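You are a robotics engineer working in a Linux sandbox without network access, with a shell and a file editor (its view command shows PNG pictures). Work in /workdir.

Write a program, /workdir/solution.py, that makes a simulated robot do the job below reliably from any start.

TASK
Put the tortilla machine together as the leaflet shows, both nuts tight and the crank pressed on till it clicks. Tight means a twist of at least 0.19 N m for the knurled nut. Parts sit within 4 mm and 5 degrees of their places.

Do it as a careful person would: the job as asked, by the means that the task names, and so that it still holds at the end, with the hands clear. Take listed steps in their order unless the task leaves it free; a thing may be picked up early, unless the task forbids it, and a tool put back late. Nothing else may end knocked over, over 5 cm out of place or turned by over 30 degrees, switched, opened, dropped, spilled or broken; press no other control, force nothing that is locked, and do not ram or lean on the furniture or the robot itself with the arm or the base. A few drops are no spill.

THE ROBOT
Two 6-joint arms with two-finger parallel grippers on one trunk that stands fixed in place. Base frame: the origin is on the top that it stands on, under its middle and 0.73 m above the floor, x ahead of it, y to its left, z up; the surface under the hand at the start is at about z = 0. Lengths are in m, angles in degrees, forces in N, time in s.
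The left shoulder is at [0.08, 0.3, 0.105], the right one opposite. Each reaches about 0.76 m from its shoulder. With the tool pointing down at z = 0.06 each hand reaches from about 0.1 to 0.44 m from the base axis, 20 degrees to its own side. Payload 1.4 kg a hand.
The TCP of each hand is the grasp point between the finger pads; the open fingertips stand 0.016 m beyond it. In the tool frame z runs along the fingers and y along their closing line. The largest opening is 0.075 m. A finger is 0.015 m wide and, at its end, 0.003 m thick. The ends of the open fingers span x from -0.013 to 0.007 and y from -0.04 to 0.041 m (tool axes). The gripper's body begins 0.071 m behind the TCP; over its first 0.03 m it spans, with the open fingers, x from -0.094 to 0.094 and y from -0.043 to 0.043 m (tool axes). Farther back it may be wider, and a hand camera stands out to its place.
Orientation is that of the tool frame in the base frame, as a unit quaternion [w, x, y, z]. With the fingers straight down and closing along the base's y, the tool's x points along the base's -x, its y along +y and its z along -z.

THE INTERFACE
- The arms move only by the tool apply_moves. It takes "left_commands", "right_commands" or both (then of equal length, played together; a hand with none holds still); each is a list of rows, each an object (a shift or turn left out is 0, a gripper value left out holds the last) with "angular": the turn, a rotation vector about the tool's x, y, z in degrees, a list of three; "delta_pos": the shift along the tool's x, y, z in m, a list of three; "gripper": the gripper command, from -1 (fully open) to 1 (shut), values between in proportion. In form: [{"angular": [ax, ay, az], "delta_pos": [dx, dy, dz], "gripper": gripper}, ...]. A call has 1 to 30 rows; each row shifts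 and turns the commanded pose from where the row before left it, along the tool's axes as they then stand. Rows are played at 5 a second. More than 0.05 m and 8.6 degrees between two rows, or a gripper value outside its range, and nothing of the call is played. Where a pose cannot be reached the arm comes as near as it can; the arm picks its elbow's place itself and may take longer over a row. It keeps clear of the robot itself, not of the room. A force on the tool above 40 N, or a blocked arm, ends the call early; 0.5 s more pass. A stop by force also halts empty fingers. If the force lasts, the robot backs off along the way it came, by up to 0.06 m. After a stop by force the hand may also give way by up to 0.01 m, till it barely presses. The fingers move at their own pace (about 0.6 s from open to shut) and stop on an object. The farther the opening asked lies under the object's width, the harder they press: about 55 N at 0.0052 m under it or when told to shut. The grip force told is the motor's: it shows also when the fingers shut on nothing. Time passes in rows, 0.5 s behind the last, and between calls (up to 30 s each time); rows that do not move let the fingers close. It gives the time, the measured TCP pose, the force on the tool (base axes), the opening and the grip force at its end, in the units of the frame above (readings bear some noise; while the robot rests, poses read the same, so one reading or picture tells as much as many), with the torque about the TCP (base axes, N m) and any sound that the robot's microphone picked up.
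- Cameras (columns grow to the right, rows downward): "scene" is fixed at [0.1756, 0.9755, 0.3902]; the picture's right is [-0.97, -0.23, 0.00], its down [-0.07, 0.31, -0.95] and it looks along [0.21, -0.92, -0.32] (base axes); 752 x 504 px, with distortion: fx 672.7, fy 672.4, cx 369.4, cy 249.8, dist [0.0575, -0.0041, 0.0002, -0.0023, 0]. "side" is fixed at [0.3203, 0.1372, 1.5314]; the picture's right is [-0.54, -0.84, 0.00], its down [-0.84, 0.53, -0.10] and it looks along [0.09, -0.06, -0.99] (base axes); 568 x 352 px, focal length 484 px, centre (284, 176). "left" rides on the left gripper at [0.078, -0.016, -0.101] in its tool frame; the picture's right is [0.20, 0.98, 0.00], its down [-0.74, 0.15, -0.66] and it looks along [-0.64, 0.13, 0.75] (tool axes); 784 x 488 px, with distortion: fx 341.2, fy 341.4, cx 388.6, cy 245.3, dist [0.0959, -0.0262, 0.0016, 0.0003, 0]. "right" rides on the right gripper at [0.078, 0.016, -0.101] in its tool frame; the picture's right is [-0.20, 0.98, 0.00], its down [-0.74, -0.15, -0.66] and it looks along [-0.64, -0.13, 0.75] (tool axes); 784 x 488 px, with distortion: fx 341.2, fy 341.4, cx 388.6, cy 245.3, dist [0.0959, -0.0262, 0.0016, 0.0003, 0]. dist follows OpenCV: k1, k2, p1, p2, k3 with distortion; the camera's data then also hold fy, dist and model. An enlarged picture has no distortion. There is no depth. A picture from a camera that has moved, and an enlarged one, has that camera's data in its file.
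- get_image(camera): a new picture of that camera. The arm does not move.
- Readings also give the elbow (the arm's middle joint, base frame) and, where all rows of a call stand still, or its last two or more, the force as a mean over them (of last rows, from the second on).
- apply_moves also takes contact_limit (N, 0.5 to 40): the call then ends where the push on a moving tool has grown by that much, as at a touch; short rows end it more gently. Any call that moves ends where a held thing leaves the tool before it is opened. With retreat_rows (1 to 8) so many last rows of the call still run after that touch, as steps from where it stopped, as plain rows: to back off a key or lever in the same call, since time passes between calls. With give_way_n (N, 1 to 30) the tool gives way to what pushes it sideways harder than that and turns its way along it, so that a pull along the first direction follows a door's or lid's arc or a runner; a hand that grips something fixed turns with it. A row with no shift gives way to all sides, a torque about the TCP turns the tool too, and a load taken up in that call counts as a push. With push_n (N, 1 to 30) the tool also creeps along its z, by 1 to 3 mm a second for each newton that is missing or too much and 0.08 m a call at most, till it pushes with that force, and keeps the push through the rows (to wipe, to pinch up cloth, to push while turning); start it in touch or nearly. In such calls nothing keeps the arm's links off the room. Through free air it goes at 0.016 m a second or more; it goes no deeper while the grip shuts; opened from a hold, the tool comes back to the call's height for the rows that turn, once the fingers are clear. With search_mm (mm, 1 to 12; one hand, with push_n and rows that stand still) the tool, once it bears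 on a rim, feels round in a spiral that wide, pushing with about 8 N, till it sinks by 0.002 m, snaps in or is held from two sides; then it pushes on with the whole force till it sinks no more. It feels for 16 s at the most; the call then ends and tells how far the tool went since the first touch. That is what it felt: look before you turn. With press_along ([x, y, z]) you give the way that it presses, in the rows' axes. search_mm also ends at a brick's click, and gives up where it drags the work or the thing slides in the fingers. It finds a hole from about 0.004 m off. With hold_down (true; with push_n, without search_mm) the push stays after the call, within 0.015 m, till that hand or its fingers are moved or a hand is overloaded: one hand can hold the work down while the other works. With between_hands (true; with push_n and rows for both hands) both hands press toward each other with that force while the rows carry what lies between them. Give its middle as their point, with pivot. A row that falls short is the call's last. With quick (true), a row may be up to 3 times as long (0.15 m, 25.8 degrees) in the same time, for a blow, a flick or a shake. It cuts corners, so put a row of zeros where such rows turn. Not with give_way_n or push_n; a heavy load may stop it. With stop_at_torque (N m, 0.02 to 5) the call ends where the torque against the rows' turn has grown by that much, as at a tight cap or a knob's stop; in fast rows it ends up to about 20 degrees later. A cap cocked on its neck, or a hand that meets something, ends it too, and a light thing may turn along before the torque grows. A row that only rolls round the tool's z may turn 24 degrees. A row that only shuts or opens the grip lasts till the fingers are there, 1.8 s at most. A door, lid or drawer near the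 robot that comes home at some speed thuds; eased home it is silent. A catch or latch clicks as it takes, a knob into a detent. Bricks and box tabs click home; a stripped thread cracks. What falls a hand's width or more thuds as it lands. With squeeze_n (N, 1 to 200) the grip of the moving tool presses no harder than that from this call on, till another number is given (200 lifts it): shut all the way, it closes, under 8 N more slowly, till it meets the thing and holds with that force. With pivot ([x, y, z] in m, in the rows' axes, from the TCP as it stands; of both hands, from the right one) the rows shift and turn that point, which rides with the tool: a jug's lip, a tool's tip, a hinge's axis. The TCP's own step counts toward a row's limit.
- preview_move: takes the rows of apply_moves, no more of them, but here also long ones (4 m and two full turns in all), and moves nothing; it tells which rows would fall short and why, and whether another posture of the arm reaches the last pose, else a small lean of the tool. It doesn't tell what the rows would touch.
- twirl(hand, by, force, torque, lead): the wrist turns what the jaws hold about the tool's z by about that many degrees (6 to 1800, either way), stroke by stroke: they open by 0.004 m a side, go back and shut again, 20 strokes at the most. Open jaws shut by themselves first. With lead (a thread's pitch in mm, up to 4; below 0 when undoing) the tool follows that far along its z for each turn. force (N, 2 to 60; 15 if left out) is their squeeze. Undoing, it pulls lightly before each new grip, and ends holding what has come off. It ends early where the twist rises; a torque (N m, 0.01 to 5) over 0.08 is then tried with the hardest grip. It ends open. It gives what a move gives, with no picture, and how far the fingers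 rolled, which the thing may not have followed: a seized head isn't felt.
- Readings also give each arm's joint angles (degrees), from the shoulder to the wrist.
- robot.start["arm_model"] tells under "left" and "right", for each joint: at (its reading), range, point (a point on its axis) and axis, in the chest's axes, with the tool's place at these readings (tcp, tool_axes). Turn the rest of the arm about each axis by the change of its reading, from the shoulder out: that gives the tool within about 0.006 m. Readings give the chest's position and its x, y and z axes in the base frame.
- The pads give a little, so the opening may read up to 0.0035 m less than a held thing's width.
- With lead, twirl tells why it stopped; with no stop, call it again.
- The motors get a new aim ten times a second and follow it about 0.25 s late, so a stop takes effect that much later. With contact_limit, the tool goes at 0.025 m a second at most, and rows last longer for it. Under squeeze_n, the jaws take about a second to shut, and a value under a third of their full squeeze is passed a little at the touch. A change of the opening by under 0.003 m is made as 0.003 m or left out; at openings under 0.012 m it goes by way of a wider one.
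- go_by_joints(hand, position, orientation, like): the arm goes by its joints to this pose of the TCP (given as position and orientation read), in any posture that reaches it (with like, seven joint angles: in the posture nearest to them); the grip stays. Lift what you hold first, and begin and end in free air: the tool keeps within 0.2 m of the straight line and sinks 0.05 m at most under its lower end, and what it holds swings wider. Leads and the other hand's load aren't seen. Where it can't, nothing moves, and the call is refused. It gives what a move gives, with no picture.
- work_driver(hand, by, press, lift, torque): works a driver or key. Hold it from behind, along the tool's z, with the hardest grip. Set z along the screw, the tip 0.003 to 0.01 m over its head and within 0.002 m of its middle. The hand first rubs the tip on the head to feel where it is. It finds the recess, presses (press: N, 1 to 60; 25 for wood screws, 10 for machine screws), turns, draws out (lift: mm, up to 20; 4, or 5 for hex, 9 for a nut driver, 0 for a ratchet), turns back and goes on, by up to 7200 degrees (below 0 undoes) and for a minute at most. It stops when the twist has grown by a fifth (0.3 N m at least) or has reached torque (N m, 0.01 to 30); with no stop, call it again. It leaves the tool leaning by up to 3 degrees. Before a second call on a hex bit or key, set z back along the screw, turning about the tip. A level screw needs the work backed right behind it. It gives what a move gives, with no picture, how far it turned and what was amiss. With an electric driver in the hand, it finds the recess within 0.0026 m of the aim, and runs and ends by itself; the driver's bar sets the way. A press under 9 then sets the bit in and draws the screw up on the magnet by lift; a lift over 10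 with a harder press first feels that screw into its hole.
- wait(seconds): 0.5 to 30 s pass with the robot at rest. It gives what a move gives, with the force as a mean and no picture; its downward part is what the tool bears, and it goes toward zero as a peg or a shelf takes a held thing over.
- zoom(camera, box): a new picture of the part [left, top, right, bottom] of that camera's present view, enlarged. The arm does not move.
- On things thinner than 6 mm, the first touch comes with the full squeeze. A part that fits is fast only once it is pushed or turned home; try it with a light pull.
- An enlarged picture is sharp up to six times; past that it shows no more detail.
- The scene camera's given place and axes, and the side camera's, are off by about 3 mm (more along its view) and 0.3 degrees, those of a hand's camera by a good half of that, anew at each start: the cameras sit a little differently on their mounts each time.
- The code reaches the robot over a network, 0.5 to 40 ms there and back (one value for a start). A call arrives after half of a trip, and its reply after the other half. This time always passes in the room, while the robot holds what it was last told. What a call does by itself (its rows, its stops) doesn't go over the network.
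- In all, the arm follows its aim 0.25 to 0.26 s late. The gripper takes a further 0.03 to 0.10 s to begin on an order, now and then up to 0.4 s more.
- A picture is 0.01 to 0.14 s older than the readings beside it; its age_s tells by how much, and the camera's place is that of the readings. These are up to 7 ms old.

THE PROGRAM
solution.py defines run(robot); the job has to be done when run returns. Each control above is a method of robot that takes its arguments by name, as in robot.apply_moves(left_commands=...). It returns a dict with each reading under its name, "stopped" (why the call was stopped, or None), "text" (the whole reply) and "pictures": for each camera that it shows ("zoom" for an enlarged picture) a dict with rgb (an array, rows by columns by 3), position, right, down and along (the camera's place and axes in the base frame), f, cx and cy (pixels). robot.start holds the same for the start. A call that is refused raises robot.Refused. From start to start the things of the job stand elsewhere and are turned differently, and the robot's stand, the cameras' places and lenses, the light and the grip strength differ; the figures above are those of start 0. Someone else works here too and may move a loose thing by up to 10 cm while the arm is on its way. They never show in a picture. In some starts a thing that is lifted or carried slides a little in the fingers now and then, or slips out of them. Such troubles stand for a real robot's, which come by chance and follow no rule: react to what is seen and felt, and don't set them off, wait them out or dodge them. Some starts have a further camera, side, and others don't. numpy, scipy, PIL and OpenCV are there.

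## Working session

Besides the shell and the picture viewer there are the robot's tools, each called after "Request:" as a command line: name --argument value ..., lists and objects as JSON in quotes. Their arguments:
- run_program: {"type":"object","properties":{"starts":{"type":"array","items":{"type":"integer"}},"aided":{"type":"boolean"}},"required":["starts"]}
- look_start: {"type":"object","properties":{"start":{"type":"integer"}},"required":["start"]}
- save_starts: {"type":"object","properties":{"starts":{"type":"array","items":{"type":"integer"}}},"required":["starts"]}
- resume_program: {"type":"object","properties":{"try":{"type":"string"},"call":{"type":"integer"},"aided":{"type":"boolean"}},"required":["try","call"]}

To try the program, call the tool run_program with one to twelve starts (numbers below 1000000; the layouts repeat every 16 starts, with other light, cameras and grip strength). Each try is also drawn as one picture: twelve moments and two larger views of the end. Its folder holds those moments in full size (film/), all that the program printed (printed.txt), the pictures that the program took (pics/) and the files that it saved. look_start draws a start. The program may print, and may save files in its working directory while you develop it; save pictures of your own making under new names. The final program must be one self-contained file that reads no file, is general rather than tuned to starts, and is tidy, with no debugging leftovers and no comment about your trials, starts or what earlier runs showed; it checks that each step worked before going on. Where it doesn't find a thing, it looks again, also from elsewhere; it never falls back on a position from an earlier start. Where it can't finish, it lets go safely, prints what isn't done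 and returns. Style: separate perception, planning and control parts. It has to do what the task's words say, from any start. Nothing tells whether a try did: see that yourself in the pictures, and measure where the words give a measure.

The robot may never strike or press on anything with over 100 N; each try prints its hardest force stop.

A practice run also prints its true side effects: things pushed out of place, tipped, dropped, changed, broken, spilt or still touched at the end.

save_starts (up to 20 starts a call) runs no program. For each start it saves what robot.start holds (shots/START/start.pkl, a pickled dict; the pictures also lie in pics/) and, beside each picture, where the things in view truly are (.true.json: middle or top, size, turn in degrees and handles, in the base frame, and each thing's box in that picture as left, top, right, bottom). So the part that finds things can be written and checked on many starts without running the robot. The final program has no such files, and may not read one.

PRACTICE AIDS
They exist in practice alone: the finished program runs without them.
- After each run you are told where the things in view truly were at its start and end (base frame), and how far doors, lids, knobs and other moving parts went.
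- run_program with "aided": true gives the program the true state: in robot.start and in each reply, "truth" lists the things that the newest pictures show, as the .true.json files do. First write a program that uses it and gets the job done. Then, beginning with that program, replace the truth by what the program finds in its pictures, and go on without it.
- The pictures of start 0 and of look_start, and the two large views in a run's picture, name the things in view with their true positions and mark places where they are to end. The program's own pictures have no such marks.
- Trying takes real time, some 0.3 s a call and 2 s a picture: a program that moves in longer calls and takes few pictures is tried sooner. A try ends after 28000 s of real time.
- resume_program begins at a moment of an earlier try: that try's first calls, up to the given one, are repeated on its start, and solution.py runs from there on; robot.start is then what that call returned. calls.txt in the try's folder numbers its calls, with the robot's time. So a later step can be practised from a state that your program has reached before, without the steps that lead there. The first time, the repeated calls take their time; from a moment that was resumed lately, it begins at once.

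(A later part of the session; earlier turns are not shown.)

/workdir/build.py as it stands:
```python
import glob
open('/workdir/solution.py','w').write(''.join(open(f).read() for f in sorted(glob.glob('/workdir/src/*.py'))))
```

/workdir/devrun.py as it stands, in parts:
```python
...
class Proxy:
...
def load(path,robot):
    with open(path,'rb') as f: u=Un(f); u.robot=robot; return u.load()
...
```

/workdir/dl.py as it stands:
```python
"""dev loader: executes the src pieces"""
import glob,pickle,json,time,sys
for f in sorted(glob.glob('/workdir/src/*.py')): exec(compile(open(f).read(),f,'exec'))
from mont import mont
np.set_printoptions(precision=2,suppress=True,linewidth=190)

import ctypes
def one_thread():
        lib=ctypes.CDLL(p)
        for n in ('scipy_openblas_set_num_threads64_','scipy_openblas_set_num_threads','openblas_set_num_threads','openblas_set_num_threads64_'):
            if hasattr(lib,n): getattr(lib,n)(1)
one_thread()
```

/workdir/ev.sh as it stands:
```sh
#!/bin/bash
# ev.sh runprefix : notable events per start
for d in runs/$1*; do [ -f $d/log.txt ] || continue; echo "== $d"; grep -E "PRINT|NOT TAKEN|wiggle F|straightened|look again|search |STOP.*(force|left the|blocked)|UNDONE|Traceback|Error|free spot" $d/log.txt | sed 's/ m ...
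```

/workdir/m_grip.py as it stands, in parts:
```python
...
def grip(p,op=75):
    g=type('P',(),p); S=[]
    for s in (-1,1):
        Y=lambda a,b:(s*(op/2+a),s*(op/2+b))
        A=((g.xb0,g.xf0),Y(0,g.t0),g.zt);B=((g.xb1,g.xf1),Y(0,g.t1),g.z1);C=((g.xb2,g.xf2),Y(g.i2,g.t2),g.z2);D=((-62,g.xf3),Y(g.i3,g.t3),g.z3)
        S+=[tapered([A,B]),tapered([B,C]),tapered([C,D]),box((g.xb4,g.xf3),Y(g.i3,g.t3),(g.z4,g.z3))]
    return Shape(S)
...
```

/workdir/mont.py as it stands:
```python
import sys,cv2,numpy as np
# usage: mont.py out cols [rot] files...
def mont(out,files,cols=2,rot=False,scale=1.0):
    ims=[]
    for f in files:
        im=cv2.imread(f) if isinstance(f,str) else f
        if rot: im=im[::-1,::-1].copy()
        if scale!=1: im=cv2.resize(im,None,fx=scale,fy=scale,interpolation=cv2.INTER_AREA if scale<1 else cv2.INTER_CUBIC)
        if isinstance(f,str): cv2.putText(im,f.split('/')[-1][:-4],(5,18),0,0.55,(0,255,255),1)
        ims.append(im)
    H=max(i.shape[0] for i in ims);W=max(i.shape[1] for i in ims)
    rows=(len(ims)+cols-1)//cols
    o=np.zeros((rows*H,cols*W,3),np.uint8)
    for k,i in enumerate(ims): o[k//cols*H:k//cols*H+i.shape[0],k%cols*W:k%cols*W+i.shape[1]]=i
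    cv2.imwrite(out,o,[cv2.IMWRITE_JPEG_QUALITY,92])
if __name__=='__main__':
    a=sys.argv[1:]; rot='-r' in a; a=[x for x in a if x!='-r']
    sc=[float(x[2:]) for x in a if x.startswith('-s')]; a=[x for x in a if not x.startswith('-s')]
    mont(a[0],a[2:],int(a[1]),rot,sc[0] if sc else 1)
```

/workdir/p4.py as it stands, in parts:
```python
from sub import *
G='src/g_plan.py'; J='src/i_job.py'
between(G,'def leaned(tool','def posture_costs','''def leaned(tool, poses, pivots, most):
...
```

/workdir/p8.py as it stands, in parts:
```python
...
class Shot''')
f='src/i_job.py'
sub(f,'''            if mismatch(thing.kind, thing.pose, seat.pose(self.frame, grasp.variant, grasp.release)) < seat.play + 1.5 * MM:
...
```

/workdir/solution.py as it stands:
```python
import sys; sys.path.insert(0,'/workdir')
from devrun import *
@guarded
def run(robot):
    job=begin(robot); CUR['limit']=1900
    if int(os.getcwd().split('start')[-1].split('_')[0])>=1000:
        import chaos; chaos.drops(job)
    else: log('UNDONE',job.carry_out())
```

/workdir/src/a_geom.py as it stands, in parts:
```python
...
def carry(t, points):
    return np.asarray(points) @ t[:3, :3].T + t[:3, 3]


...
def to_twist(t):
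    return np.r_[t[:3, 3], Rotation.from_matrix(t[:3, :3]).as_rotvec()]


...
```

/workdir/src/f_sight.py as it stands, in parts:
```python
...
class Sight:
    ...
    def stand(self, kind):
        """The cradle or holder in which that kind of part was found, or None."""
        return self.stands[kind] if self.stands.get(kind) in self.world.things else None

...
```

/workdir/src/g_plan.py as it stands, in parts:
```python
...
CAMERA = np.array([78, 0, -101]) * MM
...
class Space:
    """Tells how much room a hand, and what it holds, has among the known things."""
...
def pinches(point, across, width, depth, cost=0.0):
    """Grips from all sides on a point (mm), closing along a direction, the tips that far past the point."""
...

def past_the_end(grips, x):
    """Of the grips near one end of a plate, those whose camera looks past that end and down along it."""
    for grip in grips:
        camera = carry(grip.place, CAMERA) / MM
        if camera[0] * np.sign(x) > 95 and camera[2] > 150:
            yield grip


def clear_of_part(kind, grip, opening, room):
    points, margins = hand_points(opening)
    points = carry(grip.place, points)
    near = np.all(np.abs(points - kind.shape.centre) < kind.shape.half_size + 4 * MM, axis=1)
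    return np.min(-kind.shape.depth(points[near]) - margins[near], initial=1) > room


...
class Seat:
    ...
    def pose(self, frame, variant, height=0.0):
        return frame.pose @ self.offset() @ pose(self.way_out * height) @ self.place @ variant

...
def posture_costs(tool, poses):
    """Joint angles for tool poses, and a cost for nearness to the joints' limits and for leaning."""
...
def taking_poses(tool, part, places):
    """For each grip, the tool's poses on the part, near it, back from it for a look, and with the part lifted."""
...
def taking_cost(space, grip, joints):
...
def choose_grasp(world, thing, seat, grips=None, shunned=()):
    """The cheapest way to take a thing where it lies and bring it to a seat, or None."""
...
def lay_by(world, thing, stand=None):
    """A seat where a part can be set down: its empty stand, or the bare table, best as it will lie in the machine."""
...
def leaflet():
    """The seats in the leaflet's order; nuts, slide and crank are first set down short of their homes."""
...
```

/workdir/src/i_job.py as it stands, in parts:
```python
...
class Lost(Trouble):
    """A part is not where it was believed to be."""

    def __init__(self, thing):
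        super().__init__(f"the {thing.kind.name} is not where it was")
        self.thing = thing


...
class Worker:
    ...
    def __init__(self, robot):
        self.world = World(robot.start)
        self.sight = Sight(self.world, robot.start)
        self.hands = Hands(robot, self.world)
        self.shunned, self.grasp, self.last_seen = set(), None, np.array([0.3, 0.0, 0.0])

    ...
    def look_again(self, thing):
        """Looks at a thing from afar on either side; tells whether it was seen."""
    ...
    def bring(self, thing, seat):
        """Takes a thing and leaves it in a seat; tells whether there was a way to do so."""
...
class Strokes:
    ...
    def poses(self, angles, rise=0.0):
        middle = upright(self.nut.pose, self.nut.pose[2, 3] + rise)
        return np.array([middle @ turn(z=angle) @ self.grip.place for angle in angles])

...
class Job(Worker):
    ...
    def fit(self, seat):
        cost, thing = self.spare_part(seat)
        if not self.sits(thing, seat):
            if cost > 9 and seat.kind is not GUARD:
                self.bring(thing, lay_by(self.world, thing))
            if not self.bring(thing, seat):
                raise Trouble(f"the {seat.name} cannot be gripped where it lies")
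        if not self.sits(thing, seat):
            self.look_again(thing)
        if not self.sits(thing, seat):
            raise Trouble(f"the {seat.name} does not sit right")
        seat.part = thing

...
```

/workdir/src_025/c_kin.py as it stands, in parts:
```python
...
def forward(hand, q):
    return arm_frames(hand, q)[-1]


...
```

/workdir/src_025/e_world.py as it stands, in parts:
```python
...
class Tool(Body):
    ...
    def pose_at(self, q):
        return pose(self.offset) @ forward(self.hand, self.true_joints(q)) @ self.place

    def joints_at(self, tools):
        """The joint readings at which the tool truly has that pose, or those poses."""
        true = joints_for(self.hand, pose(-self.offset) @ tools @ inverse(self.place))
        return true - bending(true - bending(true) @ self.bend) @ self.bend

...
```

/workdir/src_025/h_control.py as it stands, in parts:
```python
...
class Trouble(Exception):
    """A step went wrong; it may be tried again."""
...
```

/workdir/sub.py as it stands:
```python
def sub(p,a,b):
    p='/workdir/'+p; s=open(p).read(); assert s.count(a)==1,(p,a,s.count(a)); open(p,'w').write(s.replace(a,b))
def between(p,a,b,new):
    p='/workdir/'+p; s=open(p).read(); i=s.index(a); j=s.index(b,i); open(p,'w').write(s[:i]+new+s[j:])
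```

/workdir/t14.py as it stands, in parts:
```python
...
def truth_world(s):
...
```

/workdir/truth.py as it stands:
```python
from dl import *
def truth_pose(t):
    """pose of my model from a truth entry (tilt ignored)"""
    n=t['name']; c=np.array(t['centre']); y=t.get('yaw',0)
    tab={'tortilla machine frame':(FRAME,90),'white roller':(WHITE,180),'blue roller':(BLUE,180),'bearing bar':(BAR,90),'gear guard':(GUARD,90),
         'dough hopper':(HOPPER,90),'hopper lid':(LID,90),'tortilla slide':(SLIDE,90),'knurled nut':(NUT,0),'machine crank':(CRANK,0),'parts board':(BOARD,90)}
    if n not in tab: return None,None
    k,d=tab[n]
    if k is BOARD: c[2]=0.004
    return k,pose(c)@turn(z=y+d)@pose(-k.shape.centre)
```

View /workdir/v/a.jpg

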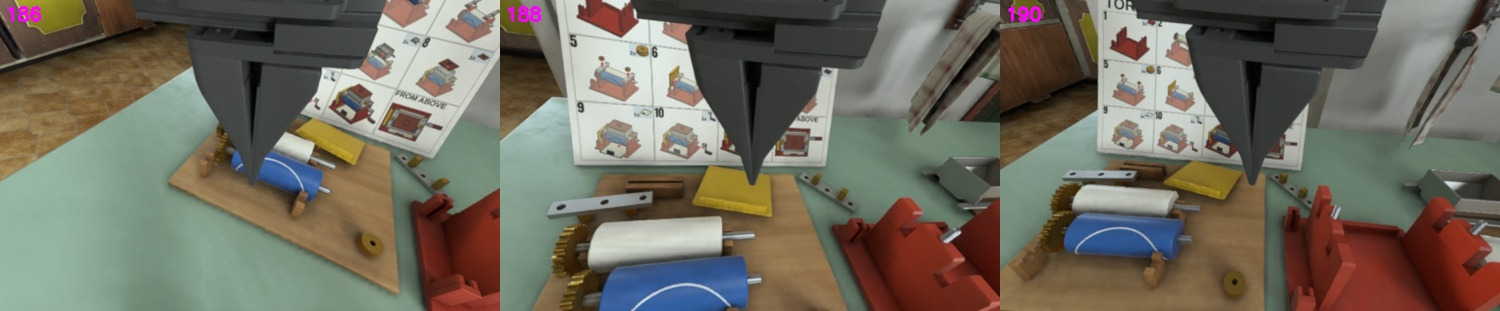

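```bash
cd /workdir && cat t45.py; sed -n 1,40p t14.py; grep -n "def joints_for" -A38 src/c_kin.py; grep -n "LIMITS\|RANGES" src/c_kin.py | head
```

```text
# graspability with extreme arm offsets in all layouts: python t45.py guard 0 1 2
from devtools import *
from t14 import truth_world
only=[a for a in sys.argv[1:] if not a.isdigit()]
Q0=np.array([0.3,25.8,76.5,79.3,89.7,0.3])
def bent(w,b):
    for h,t in w.tools.items():
        t.bend=np.r_[b,np.zeros(5)]; t.offset=np.zeros(3); t.offset=(forward(h,Q0)-t.pose_at(Q0))[:3,3]
for s in [int(a) for a in sys.argv[1:] if a.isdigit()]:
    out=[]
    for b in ([0,0,0,0,0,0],[0,-.4,-.6,-5.5,2,4],[0,0,-.6,-5.5,-2,-4],[0,.3,.3,5.5,2,-4],[0,0,.3,5.5,-2,4]):
        w=truth_world(s); bent(w,b); frame=w.all(FRAME)[0]; used=[]; line=[]
        for seat in leaflet():
            ths=[t for t in w.all(seat.kind) if t not in used]
            if only and not any(o in seat.name for o in only): ths[0].place=seat.pose(frame,np.eye(4)); used.append(ths[0]); continue
            g,th=min([(choose_grasp(w,t,seat),t) for t in ths],key=lambda e:e[0].cost if e[0] else 99); used.append(th); via=''
            if (g is None or g.cost>9) and seat.kind is not GUARD:
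                lb=lay_by(w,th); g1=choose_grasp(w,th,lb)
                if g1: via='via%.0f>'%g1.cost; th.place=lb.pose(frame,g1.variant); g=choose_grasp(w,th,seat)
            if g is None: line.append(seat.name[:5]+':'+via+'NONE')
            else:
                ask=gap(g.poses(w.tools[g.hand],th)[0],th.pose@g.grip.place)[1]
                line.append('%s:%s%s%.1f%s'%(seat.name[:5],via,g.hand[0],g.cost,'/%.1f'%ask if ask>.1 else ''))
            th.place=seat.pose(frame,np.eye(4) if g is None else g.variant)
        out.append(' '.join(line))
    print(s,(' | ' if only else '\n   ').join(out),flush=True)
from devtools import *
def truth_world(s):
    st=pickle.load(open(f'shots/{s}/start.pkl','rb')); w=World(st)
    for t in truth_list(s):
        k,T=truth_pose(t)
        if k is None: continue
        if k is BAR and t.get('tilt',0)>3: T=shift(z=0.004)@T
        if k is NUT and t.get('tilt',0)>3: T=pose(t['centre'])@turn(x=57)@pose(-k.shape.centre)
        th=w.add(k,T,World.FLOOR)
        if k in STANDS: w.add(STANDS[k],T,World.FLOOR)
    w.rack=shift(0.819,w.all(FRAME)[0].pose[1,3]+0.0125-0.365)
    for h in HANDS: w.tools[h].q=np.array([-30,-8,92,83,90,0.])
    return w
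def report(w,th,seat,g,t0,paths=False):
    frame=w.all(FRAME)[0]; t1=time.time()
    tool=w.tools[g.hand]; P=th.pose@g.grip.place; Q=seat.pose(frame,g.variant)@g.grip.place; sp=Space(w,g.hand,without=[th])
    qa,qb=tool.joints_at(P),tool.joints_at(Q)
    info='room %.1f %.1f over %.0f'%(sp.room(qa,g.grip.width+.014)*1e3,sp.room(tool.joints_at(pose(seat.way_out*g.release)@Q),g.grip.width+.004)*1e3,sp.overreach(qa)*1e3)
    n=''
    if paths:
        L=taking_poses(tool,th.pose,g.grip.place[None])[0,3]
        th.parent,th.place=tool,inverse(g.grip.place)
        try: n=len(Space(w,g.hand,th).path(tool.joints_at(L),tool.joints_at(pose(seat.way_out*seat.stops[0])@Q),g.grip.width))
        except Trouble: n='NOPATH'
    th.parent,th.place=None,seat.pose(frame,g.variant,g.release if seat.kind in (SLIDE,CRANK) else 0)
    print('  %-12s %s c%.1f rel%.1f w%.0f at'%(seat.name,g.hand[0],g.cost,g.release*1e3,g.grip.width*1e3),(g.grip.place[:3,3]*1e3).round().astype(int),'z',P[:3,2].round(1),Q[:3,2].round(1),'sl %d %d'%(slack(qa),slack(qb)),info,n,'%.0fs'%(t1-t0))
if __name__=='__main__':
  only=[a for a in sys.argv[1:] if not a.isdigit()]
  for s in [int(a) for a in sys.argv[1:] if a.isdigit()]:
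    w=truth_world(s); frame=w.all(FRAME)[0]; used=[]; print('start',s)
    for seat in leaflet():
        t0=time.time(); ths=[t for t in w.all(seat.kind) if t not in used]
        if only and not any(o in seat.name for o in only): ths[0].place=seat.pose(frame,np.eye(4)); used.append(ths[0]); continue
        g,th=min([(choose_grasp(w,t,seat),t) for t in ths],key=lambda e:e[0].cost if e[0] else 99); used.append(th)
        if (g is None or g.cost>8) and seat.kind is not GUARD:
            lb=lay_by(w,th); g1=choose_grasp(w,th,lb)
            if g1: print('   direct',g and round(g.cost,1),'via',(lb.pose(frame,g1.variant)[:2,3]*1e3).round(),round(heading(lb.pose(frame,g1.variant)))); report(w,th,lb,g1,t0); g=choose_grasp(w,th,seat)
        if g is None: print('  ',seat.name,'NONE'); th.place=seat.pose(frame,np.eye(4)); continue
        report(w,th,seat,g,t0,True)
        if seat.kind in (SLIDE,):
38:def joints_for(hand, tools):
39-    """Joint angles (degrees) for one tool pose or a stack of them; NaN where out of reach."""
40-    side, axes = side_of(hand), tools[..., :3, :3]
41-    wrist = tools[..., :3, 3] - axes @ TOOL - arm_base(hand)
42-    yaw = np.arctan2(wrist[..., 1], wrist[..., 0])
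43-    cos, sin = np.cos(yaw)[..., None], np.sin(yaw)[..., None]
44-    ahead = cos * axes[..., 0, :] + sin * axes[..., 1, :]
45-    across, up = cos * axes[..., 1, :] - sin * axes[..., 0, :], axes[..., 2, :]
46-    dip = np.arctan2(-up[..., 2], ahead[..., 2])
47-    reach = np.hypot(wrist[..., 0], wrist[..., 1]) - 0.02 - WRIST * np.cos(dip)
48-    height = wrist[..., 2] + WRIST * np.sin(dip)
49-    far = np.hypot(reach, height)
50-    corner = (UPPER_ARM ** 2 + far ** 2 - np.hypot(*FOREARM) ** 2) / (2 * UPPER_ARM * far)
51-    lean = np.arctan2(reach, height) - np.arccos(np.where(np.abs(corner) < 0.995, corner, np.nan))
52-    slope = (np.arctan2(UPPER_ARM * np.cos(lean) - height, reach - UPPER_ARM * np.sin(lean))
53-             + np.arctan2(FOREARM[1], FOREARM[0]))
54-    normal = np.sin(dip)[..., None] * ahead + np.cos(dip)[..., None] * up
55-    roll = np.arctan2(normal[..., 1], -normal[..., 0])
56-    swing = np.arcsin(np.clip(across[..., 2], -1, 1))
57-    return np.degrees(np.stack([-side * yaw, lean, slope - lean + np.pi / 2, dip - slope,
58-                                np.pi / 2 + side * swing, -side * roll], axis=-1))
59-
60-
61-def slack(q):
62-    """Degrees left to the nearest joint limit."""
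63-    return np.nan_to_num(np.minimum(q - LIMITS[:, 0], LIMITS[:, 1] - q).min(axis=-1), nan=-99.0)
64-
65-
66-def joint_twists(hand, q):
67-    """The tool's twist, in its own axes, for one degree of each joint."""
68-    back = inverse(forward(hand, q))
69-    return np.array([to_twist(back @ forward(hand, q + 0.01 * step)) * 100 for step in np.eye(6)]).T
70-
71-
72-def yielding(hand, q, point, force):
73-    """How far (degrees) the joints give way to a force, in the base's axes, on a point in the tool's axes."""
74-    local = forward(hand, q)[:3, :3].T @ force
75-    return COMPLIANCE * np.degrees(np.r_[local, np.cross(point, local)] @ joint_twists(hand, q))
76-
7:LIMITS = np.array([[-148, 148], [-88, 118], [2, 175], [-88, 88], [2, 178], [-118, 118]], float)
63:    return np.nan_to_num(np.minimum(q - LIMITS[:, 0], LIMITS[:, 1] - q).min(axis=-1), nan=-99.0)
```

```bash
cd /workdir && cat > t51.py <<'E'
from devtools import *
from t14 import truth_world
import dl
Q0=np.array([0.3,25.8,76.5,79.3,89.7,0.3])
def bent(w,b):
    for h,t in w.tools.items():
        t.bend=np.r_[b,np.zeros(5)]; t.offset=np.zeros(3); t.offset=(forward(h,Q0)-t.pose_at(Q0))[:3,3]
def mm(T): t=to_twist(T); return '(%.1f %.1f %.1f|%.1f %.1f %.1f)'%(*t[:3]*1e3,*np.degrees(t[3:]))
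allg=[g for x in (-36,-18,0,18,36) for depth in (11,7) for g in pinches((x,-4,96.8),EY,12,depth,(11-depth)/8) if clear_of_part(GUARD,g,g.width+4*MM,.8*MM)]
for s in map(int,sys.argv[1:]):
  for b in ([0,0,0,0,0,0],[0,-.4,-.6,-5.5,2,4],[0,0,-.6,-5.5,-2,-4],[0,0,-.6,-8,0,0]):
    w=truth_world(s); bent(w,b); frame=w.all(FRAME)[0]; used=[]
    for seat in leaflet():
        th=[t for t in w.all(seat.kind) if t not in used][0]
        if seat.kind is GUARD: break
        th.place=seat.pose(frame,np.eye(4)); used.append(th)
    for grips in (None,allg):
        g=choose_grasp(w,th,seat,grips)
        if g: 
            t=w.tools[g.hand]; print(s,b[3],grips and 'all',g.hand[0],'%.1f'%g.cost,mm(g.grip.place),t.joints_at(g.poses(t,th)[0]).round(),'cam',(carry(g.grip.place,CAMERA)*1e3).round())
        else: print(s,b[3],grips and 'all',None,mm(th.pose))
E
python t51.py 6 14
```

```text
6 0 None l 4.1 (-38.8 -4.0 100.9|0.0 170.0 0.0) [  5.  32.  65.  83. 100.  96.] cam [-133.   -4.  187.]
6 0 all l 3.2 (32.6 -4.0 100.3|0.0 160.0 0.0) [ -0.  31.  67.  82. 110.  90.] cam [-75.  -4. 169.]
6 -5.5 None None (465.0 285.0 8.7|0.0 0.0 90.0)
6 -5.5 all l 8.2 (32.0 -4.0 99.7|0.0 150.0 0.0) [  4.  33.  67.  82. 119.  90.] cam [-86.  -4. 148.]
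6 -5.5 None None (465.0 285.0 8.7|0.0 0.0 90.0)
6 -5.5 all l 8.2 (32.0 -4.0 99.7|0.0 150.0 0.0) [  4.  33.  67.  82. 123.  99.] cam [-86.  -4. 148.]
6 -8 None None (465.0 285.0 8.7|0.0 0.0 90.0)
6 -8 all r 8.4 (-40.8 -4.0 95.6|0.0 100.0 0.0) [ 41.  69.  36.   8.  42. -11.] cam [-154.   -4.   36.]
14 0 None l 4.1 (-38.8 -4.0 100.9|0.0 170.0 0.0) [  5.  32.  65.  83. 100.  96.] cam [-133.   -4.  187.]
14 0 all l 3.2 (32.6 -4.0 100.3|0.0 160.0 0.0) [ -0.  31.  67.  82. 110.  90.] cam [-75.  -4. 169.]
14 -5.5 None None (465.0 285.0 8.7|0.0 0.0 90.0)
14 -5.5 all l 8.2 (32.0 -4.0 99.7|0.0 150.0 0.0) [  4.  33.  67.  82. 119.  90.] cam [-86.  -4. 148.]
14 -5.5 None None (465.0 285.0 8.7|0.0 0.0 90.0)
14 -5.5 all l 8.2 (32.0 -4.0 99.7|0.0 150.0 0.0) [  4.  33.  67.  82. 123.  99.] cam [-86.  -4. 148.]
14 -8 None None (465.0 285.0 8.7|0.0 0.0 90.0)
14 -8 all r 8.4 (-40.8 -4.0 95.6|0.0 100.0 0.0) [ 41.  69.  36.   8.  42. -11.] cam [-154.   -4.   36.]
```

```bash
cd /workdir && cat > t52.py <<'E'
from devrun import *
class R: start=None; Refused=Exception
sets={'lip':[g for x in (-36,-18,0,18,36) for depth in (11,7) for g in pinches((x,-4,96.8),EY,12,depth)],
'side':[g for x in (-48,48) for z in (50,65,80,92) for g in pinches((x,0,z),EY,4,6)],
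'foot':[g for x in (-45,0,45) for g in pinches((x,0,5),EY,4,6)],
'rim':[g for x in (-36,0,36) for g in pinches((x,-6,96.85),EZ,3.5,3)]}
for a in sys.argv[1:]:
    run,n=a.split(':'); job=load('runs/%s/st/%s.pkl'%(run,n),Proxy(R)); w=job.world
    seat=job.seats[6]; th=w.all(GUARD)[0]; print(a,(th.pose[:3,3]*1e3).round(),th.pose[:3,:3].round(2).T.tolist())
    for name,gs in sets.items():
        gs=[g for g in gs if clear_of_part(GUARD,g,g.width+4*MM,.8*MM)]
        out=[]
        for hand,tool in w.tools.items():
            P=taking_poses(tool,th.pose,np.array([g.place for g in gs])); q,c=posture_costs(tool,P); ok=np.flatnonzero(np.isfinite(c.max(axis=1)))
            sp=Space(w,hand,without=[th],alone=True); out.append((len(ok),sum(np.isfinite(taking_cost(sp,gs[k],q[k])) for k in ok)))
        g=choose_grasp(w,th,seat,gs); g2=choose_grasp(w,th,lay_by(w,th,job.sight.stand(GUARD)),gs)
        print('  ',name,len(gs),out,g and (g.hand,round(g.cost,1),mm(g.grip.place)),g2 and (g2.hand,round(g2.cost,1),mm(g2.grip.place)))
E
python t52.py 029_start1008:124 029_start1011:133 027_start63:345
```

```text
029_start1008:124 [509. 260.  10.] [[0.22, 0.97, 0.01], [-0.23, 0.06, -0.97], [-0.95, 0.21, 0.23]]
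   lip 352 [(104, np.int64(0)), (76, np.int64(0))] None None
   side 156 [(27, np.int64(0)), (19, np.int64(0))] None None
   foot 114 [(7, np.int64(0)), (4, np.int64(0))] None None
   rim 6 [(6, np.int64(6)), (0, 0)] None None
029_start1011:133 [502. 376.  21.] [[-0.56, 0.79, 0.25], [-0.37, 0.03, -0.93], [-0.74, -0.61, 0.27]]
   lip 352 [(156, np.int64(6)), (93, np.int64(0))] None None
   side 156 [(31, np.int64(0)), (6, np.int64(0))] None None
   foot 114 [(9, np.int64(0)), (0, 0)] None None
   rim 6 [(0, 0), (0, 0)] None None
027_start63:345 [467. 293.   9.] [[-0.01, 1.0, 0.01], [-1.0, -0.01, 0.04], [0.04, -0.01, 1.0]]
   lip 352 [(162, np.int64(162)), (6, np.int64(6))] ('left', np.float64(4.0), '(32.6 -4.0 100.3|0.0 160.0 0.0)') ('left', np.float64(3.8), '(36.3 -4.0 101.7|177.3 0.0 31.3)')
   side 156 [(15, np.int64(15)), (3, np.int64(3))] ('right', np.float64(5.6), '(-57.6 0.0 81.4|0.0 110.0 0.0)') ('left', np.float64(1.4), '(-47.7 0.0 59.7|179.3 0.0 15.7)')
   foot 114 [(6, np.int64(0)), (0, 0)] None None
   rim 6 [(0, 0), (0, 0)] None None
```

```bash
cd /workdir && cat > p9.py <<'E'
from sub import *
f='src/g_plan.py'
between(f,'def past_the_end','def clear_of_part','''def past_the_end(grips, x):
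    """Grips near one end of a plate; dearer are those whose camera does not look past that end and down along it."""
    for grip in grips:
        camera = carry(grip.place, CAMERA) / MM
        grip.cost += 0 if camera[0] * np.sign(x) > 95 and camera[2] > 150 else 6
        yield grip


''')
f='src/i_job.py'
sub(f,'''    def __init__(self, thing):
        super().__init__(f"the {thing.kind.name} is not where it was")
''','''    def __init__(self, thing, symptom="is not where it was"):
        super().__init__(f"the {thing.kind.name} {symptom}")
''')
sub(f,'''            if not self.bring(thing, seat):
                raise Trouble(f"the {seat.name} cannot be gripped where it lies")
''','''            if not (self.bring(thing, seat) or self.look_again(thing) and self.bring(thing, seat)):
                raise Lost(thing, "cannot be gripped where it seems to lie")
''')
E
python p9.py; (python t45.py guard 0 1 2 3 4 5 6 7 & python t45.py guard 8 9 10 11 12 13 14 15; wait); cat t49.py
```

```text
8 gear :l2.8 | gear :l6.3/3.0 | gear :l6.2/3.0 | gear :l2.0 | gear :l2.0
0 gear :l2.8 | gear :l6.3/3.0 | gear :l6.2/3.0 | gear :l2.0 | gear :l2.0
9 gear :l2.8 | gear :l6.3/3.0 | gear :l6.2/3.0 | gear :l2.0 | gear :l2.0
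1 gear :l2.8 | gear :l6.3/3.0 | gear :l6.2/3.0 | gear :l2.0 | gear :l2.0
2 gear :l2.6 | gear :l4.2 | gear :l4.1 | gear :l2.2 | gear :l2.1
10 gear :l2.8 | gear :l6.3/3.0 | gear :l6.2/3.0 | gear :l2.0 | gear :l2.0
11 gear :l2.6 | gear :l4.2 | gear :l4.1 | gear :l2.2 | gear :l2.1
3 gear :l2.8 | gear :l6.0/3.0 | gear :l5.9/3.0 | gear :l2.1 | gear :l2.1
4 gear :l3.0 | gear :l8.2/4.5 | gear :l7.6/4.5 | gear :l2.1 | gear :l2.2
12 gear :l2.6 | gear :l4.2 | gear :l4.1 | gear :l2.2 | gear :l2.1
5 gear :l2.8 | gear :l6.3/3.0 | gear :l6.2/3.0 | gear :l2.0 | gear :l2.0
13 gear :l2.8 | gear :l6.3/3.0 | gear :l6.2/3.0 | gear :l2.0 | gear :l2.0
6 gear :l4.1 | gear :l14.2/6.0 | gear :l14.2/6.0 | gear :l2.3 | gear :l2.6
14 gear :l4.1 | gear :l14.2/6.0 | gear :l14.2/6.0 | gear :l2.3 | gear :l2.6
15 gear :l3.1 | gear :l7.5/4.5 | gear :l7.4/4.5 | gear :l2.1 | gear :l2.2
7 gear :l2.8 | gear :l6.3/3.0 | gear :l6.2/3.0 | gear :l2.0 | gear :l2.0
from t25 import *
import resource
for run in sys.argv[1:]:
    t0=time.process_time()
    s,w,si,shots=offline(run); S=shots[1:9]+shots[10:]
    a=resource.getrusage(0).ru_maxrss/1e3
    si.discover_missing(S); si.discover_rack([shots[0],shots[9]])
    print(run,compare(w,truth_list(s%16)),w.rack[:2,3].round(3),'mem %.0f %.0f cpu %.0f'%(a,resource.getrusage(0).ru_maxrss/1e3,time.process_time()-t0))
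    del shots,S,si,w
```

```bash
cd /workdir && (python t49.py 029_start66 029_start70 028_start79 & python t49.py 029_start68 029_start78 027_start63; wait) 2>&1 | cut -c1-330; python build.py && cp solution.py sol_built_030.py && python -c "import ast;ast.parse(open('solution.py').read())" && head -30 solution.py
```

```text
029_start68 frame [-2 -2  0] 0; whit [-7  0  2] 1; blue [-7  0  3] 1; bar [-5  1  0] 2; bar [-4 -2 -1] 9; guard [-7  2  0] 1; hopper [-1 -3 -1] 0; lid [ 2 -6 -2] 1; slide [-3 -4  2] 0; nut [-5  1 -1] 0; nut [-4 -4  1] 0; crank [-1 -4  0] 1; board [-6  0  0] 1; board [-1 -4  0] 0 [ 0.81 -0.37] mem 385 389 cpu 67
029_start78 frame [-5 -2  0] 0; whit [-8 -1  2] 1; blue [-8 -1  2] 0; bar [-6 -1 -1] 2; bar [-5 -2 -1] 2; guard [-7  0  0] 0; hopper [-2 -3 -1] 2; lid [ 2 -7 -4] 1; slide [-3 -5  1] 1; nut [-6  0 -1] 0; crank [-2 -4  0] 1; board [-7 -1  0] 0; board [-2 -4  0] 1; nut [-6 -2 -1] 0 [ 0.81 -0.42] mem 404 404 cpu 66
027_start63 frame [1 0 0] 1; whit [-4  2  1] 1; blue [-4  1  2] 1; bar [-1  3 -2] 1; bar [ 1  2 -1] 10; guard [-4  4  0] 2; hopper [ 4  0 -1] 1; lid [ 8 -2 -3] 1; slide [ 2 -2  1] 1; nut [-93  43   5] 0 !!!; nut [-1  1  0] 0; crank [ 4 -2  0] 1; board [-3  2  0] 1; board [ 3 -1  0] 1 [ 0.81 -0.37] mem 404 404 cpu 81
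029_start66 frame [ 0 -2 -1] 0; whit [ 1 -3  1] 0; blue [ 1 -2  1] 0; bar [ 1 -2 -1] 1; bar [ 1 -3 -1] 0; guard [ 3 -2 -1] 1; hopper [ 0 -5 -1] 1; lid MISSING; slide [-10   3   6] 1; nut [ 1 -2 -1] 0; nut [ 3  1 -6] 3; crank [-2 -6  0] 1; board [-1 -6  0] 1; board [ 1 -2  0] 0 [ 0.82 -0.22] mem 327 342 cpu 73
029_start70 frame [1 1 0] 1; whit [-4  2  2] 1; blue [-4  2  2] 1; bar [-1  2 -1] 2; bar [ 1  1 -1] 10; guard [-3  4  0] 1; hopper [ 5  1 -3] 2; lid [10 -2 -3] 1; slide [ 8 -1  0] 1; nut [-4  3  0] 1; nut [-1  1 -1] 0; crank [ 6 -2 -2] 1; board [-3  3  0] 1; board [4 0 0] 0 [ 0.82 -0.41] mem 390 390 cpu 67
028_start79 frame [-1  0  0] 0; whit [-3  0  1] 0; blue [-3  0  1] 1; bar [-1  1 -1] 1; bar [ 0  0 -1] 10; guard [-2  1  0] 1; hopper [ 0  0 -1] 0; lid [ 3 -2 -2] 1; slide [-1 -2  1] 1; nut [-93  42   5] 0 !!!; nut [-1  0  0] 0; crank [ 0 -2  0] 1; board [-2  1  0] 1; board [-1 -1  0] 0 [ 0.82 -0.37] mem 411 411 cpu 81
"""Assembles the tortilla machine.

The arms' readings are some millimetres and degrees off, so every grasp and every
fit is steered by the hand cameras: solid models of the parts and of the frame are
matched to the edges in the pictures, and the hand is moved by what is left over.
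"""
import contextlib
import functools
import itertools

import cv2
import numpy as np
from scipy.spatial import ConvexHull
from scipy.spatial.transform import Rotation

cv2.setNumThreads(1)

MM = 0.001
HANDS = ("left", "right")
EX, EY, EZ = np.eye(3)


# =============================================================================
# Geometry: poses and solids
# =============================================================================

def unit(v):
    v = np.asarray(v, float)
    return v / (np.linalg.norm(v, axis=-1, keepdims=True) + 1e-12)
```

```bash
cd /workdir && grep -h "\] survey" runs/028_start79/log.txt runs/027_start63/log.txt runs/029_start66/log.txt | cut -c1-330; head -5 runs/029_start66/log.txt | cut -c1-200; ./ev.sh 028_start79
```

```text
[71 126s] survey frame [1 1 0] 1; whit [-3  1  1] 0; blue [-3  1  1] 0; bar [-1  2 -1] 1; bar [ 1  1 -1] 9; guard [-2  3  0] 1; hopper [ 3  1 -1] 1; lid [ 6  0 -2] 1; slide [2 0 1] 1; nut [ 1 -1 -3] 57; nut [-1  0  0] 0; crank [ 4 -1 -1] 2; board [-2  1  0] 1; board [ 3  1 -1] 1 rack [-8. -1.]
[71 127s] survey frame [2 1 0] 0; whit [-1  1  1] 1; blue [-1  1  2] 0; bar [0 2 0] 2; bar [ 3  1 -1] 10; guard [0 3 0] 1; hopper [ 3  0 -1] 0; lid [ 6 -2 -3] 1; slide [ 1 -1  1] 1; nut [ 2  1 -2] 59; nut [1 1 0] 0; crank [ 3 -2 -1] 2; board [1 2 0] 1; board [ 2 -1  0] 0 rack [-4.  3.]
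[38 49s] survey frame [ 2 -4 -1] 0; whit [ 3 -4  1] 1; blue [ 3 -4  2] 0; bar [ 3 -4 -1] 1; bar [ 3 -4 -1] 0; guard [ 4 -3 -1] 1; hopper [ 2 -6 -1] 0; lid [ 5 -8 -3] 5; slide [ 0 -4  1] 0; nut [ 3 -3 -2] 0; nut [ 5 -1 -6] 3; crank [ 1 -7  1] 0; board [ 1 -7  0] 1; board [ 3 -4  0] 0 rack [-2. -7.]
[38 49s] survey frame [ 2 -4 -1] 0; whit [ 3 -4  1] 1; blue [ 3 -4  2] 0; bar [ 3 -4 -1] 1; bar [ 3 -4 -1] 0; guard [ 4 -3 -1] 1; hopper [ 2 -6 -1] 0; lid [ 5 -8 -3] 5; slide [ 0 -4  1] 0; nut [ 3 -3 
[38 49s] == checkpoint survey cpu 86 mem 327
[40 83s]  look l white roller merit 0.84  moved (-0.1 -0.0 0.1|-0.1 0.0 -0.1) at (49.7 327.3 36.3|0.5 -0.1 0.4) s(0.3 0.2 0.2|0.1 0.4 0.1) -
[42 85s]  look l white roller merit 0.84  moved (-0.0 0.0 0.0|-0.1 0.0 -0.0) at (49.7 327.3 36.3|0.4 -0.0 0.3) s(0.3 0.2 0.2|0.1 0.3 0.1) -
[42 85s] approach white roller left c0.9 rel0.0 w46.0 (-0.9 7.0 4.4|121.0 121.0 12.7)
== runs/028_start79
[38] search [323. -17.  -0.] ['nut'];[187]  look l nut m0.00 NOT TAKEN;[187] PRINT nut: the nut is not where it was;[263] search [291. 168.   8.] ['nut'];[573] UNDONE [];
```

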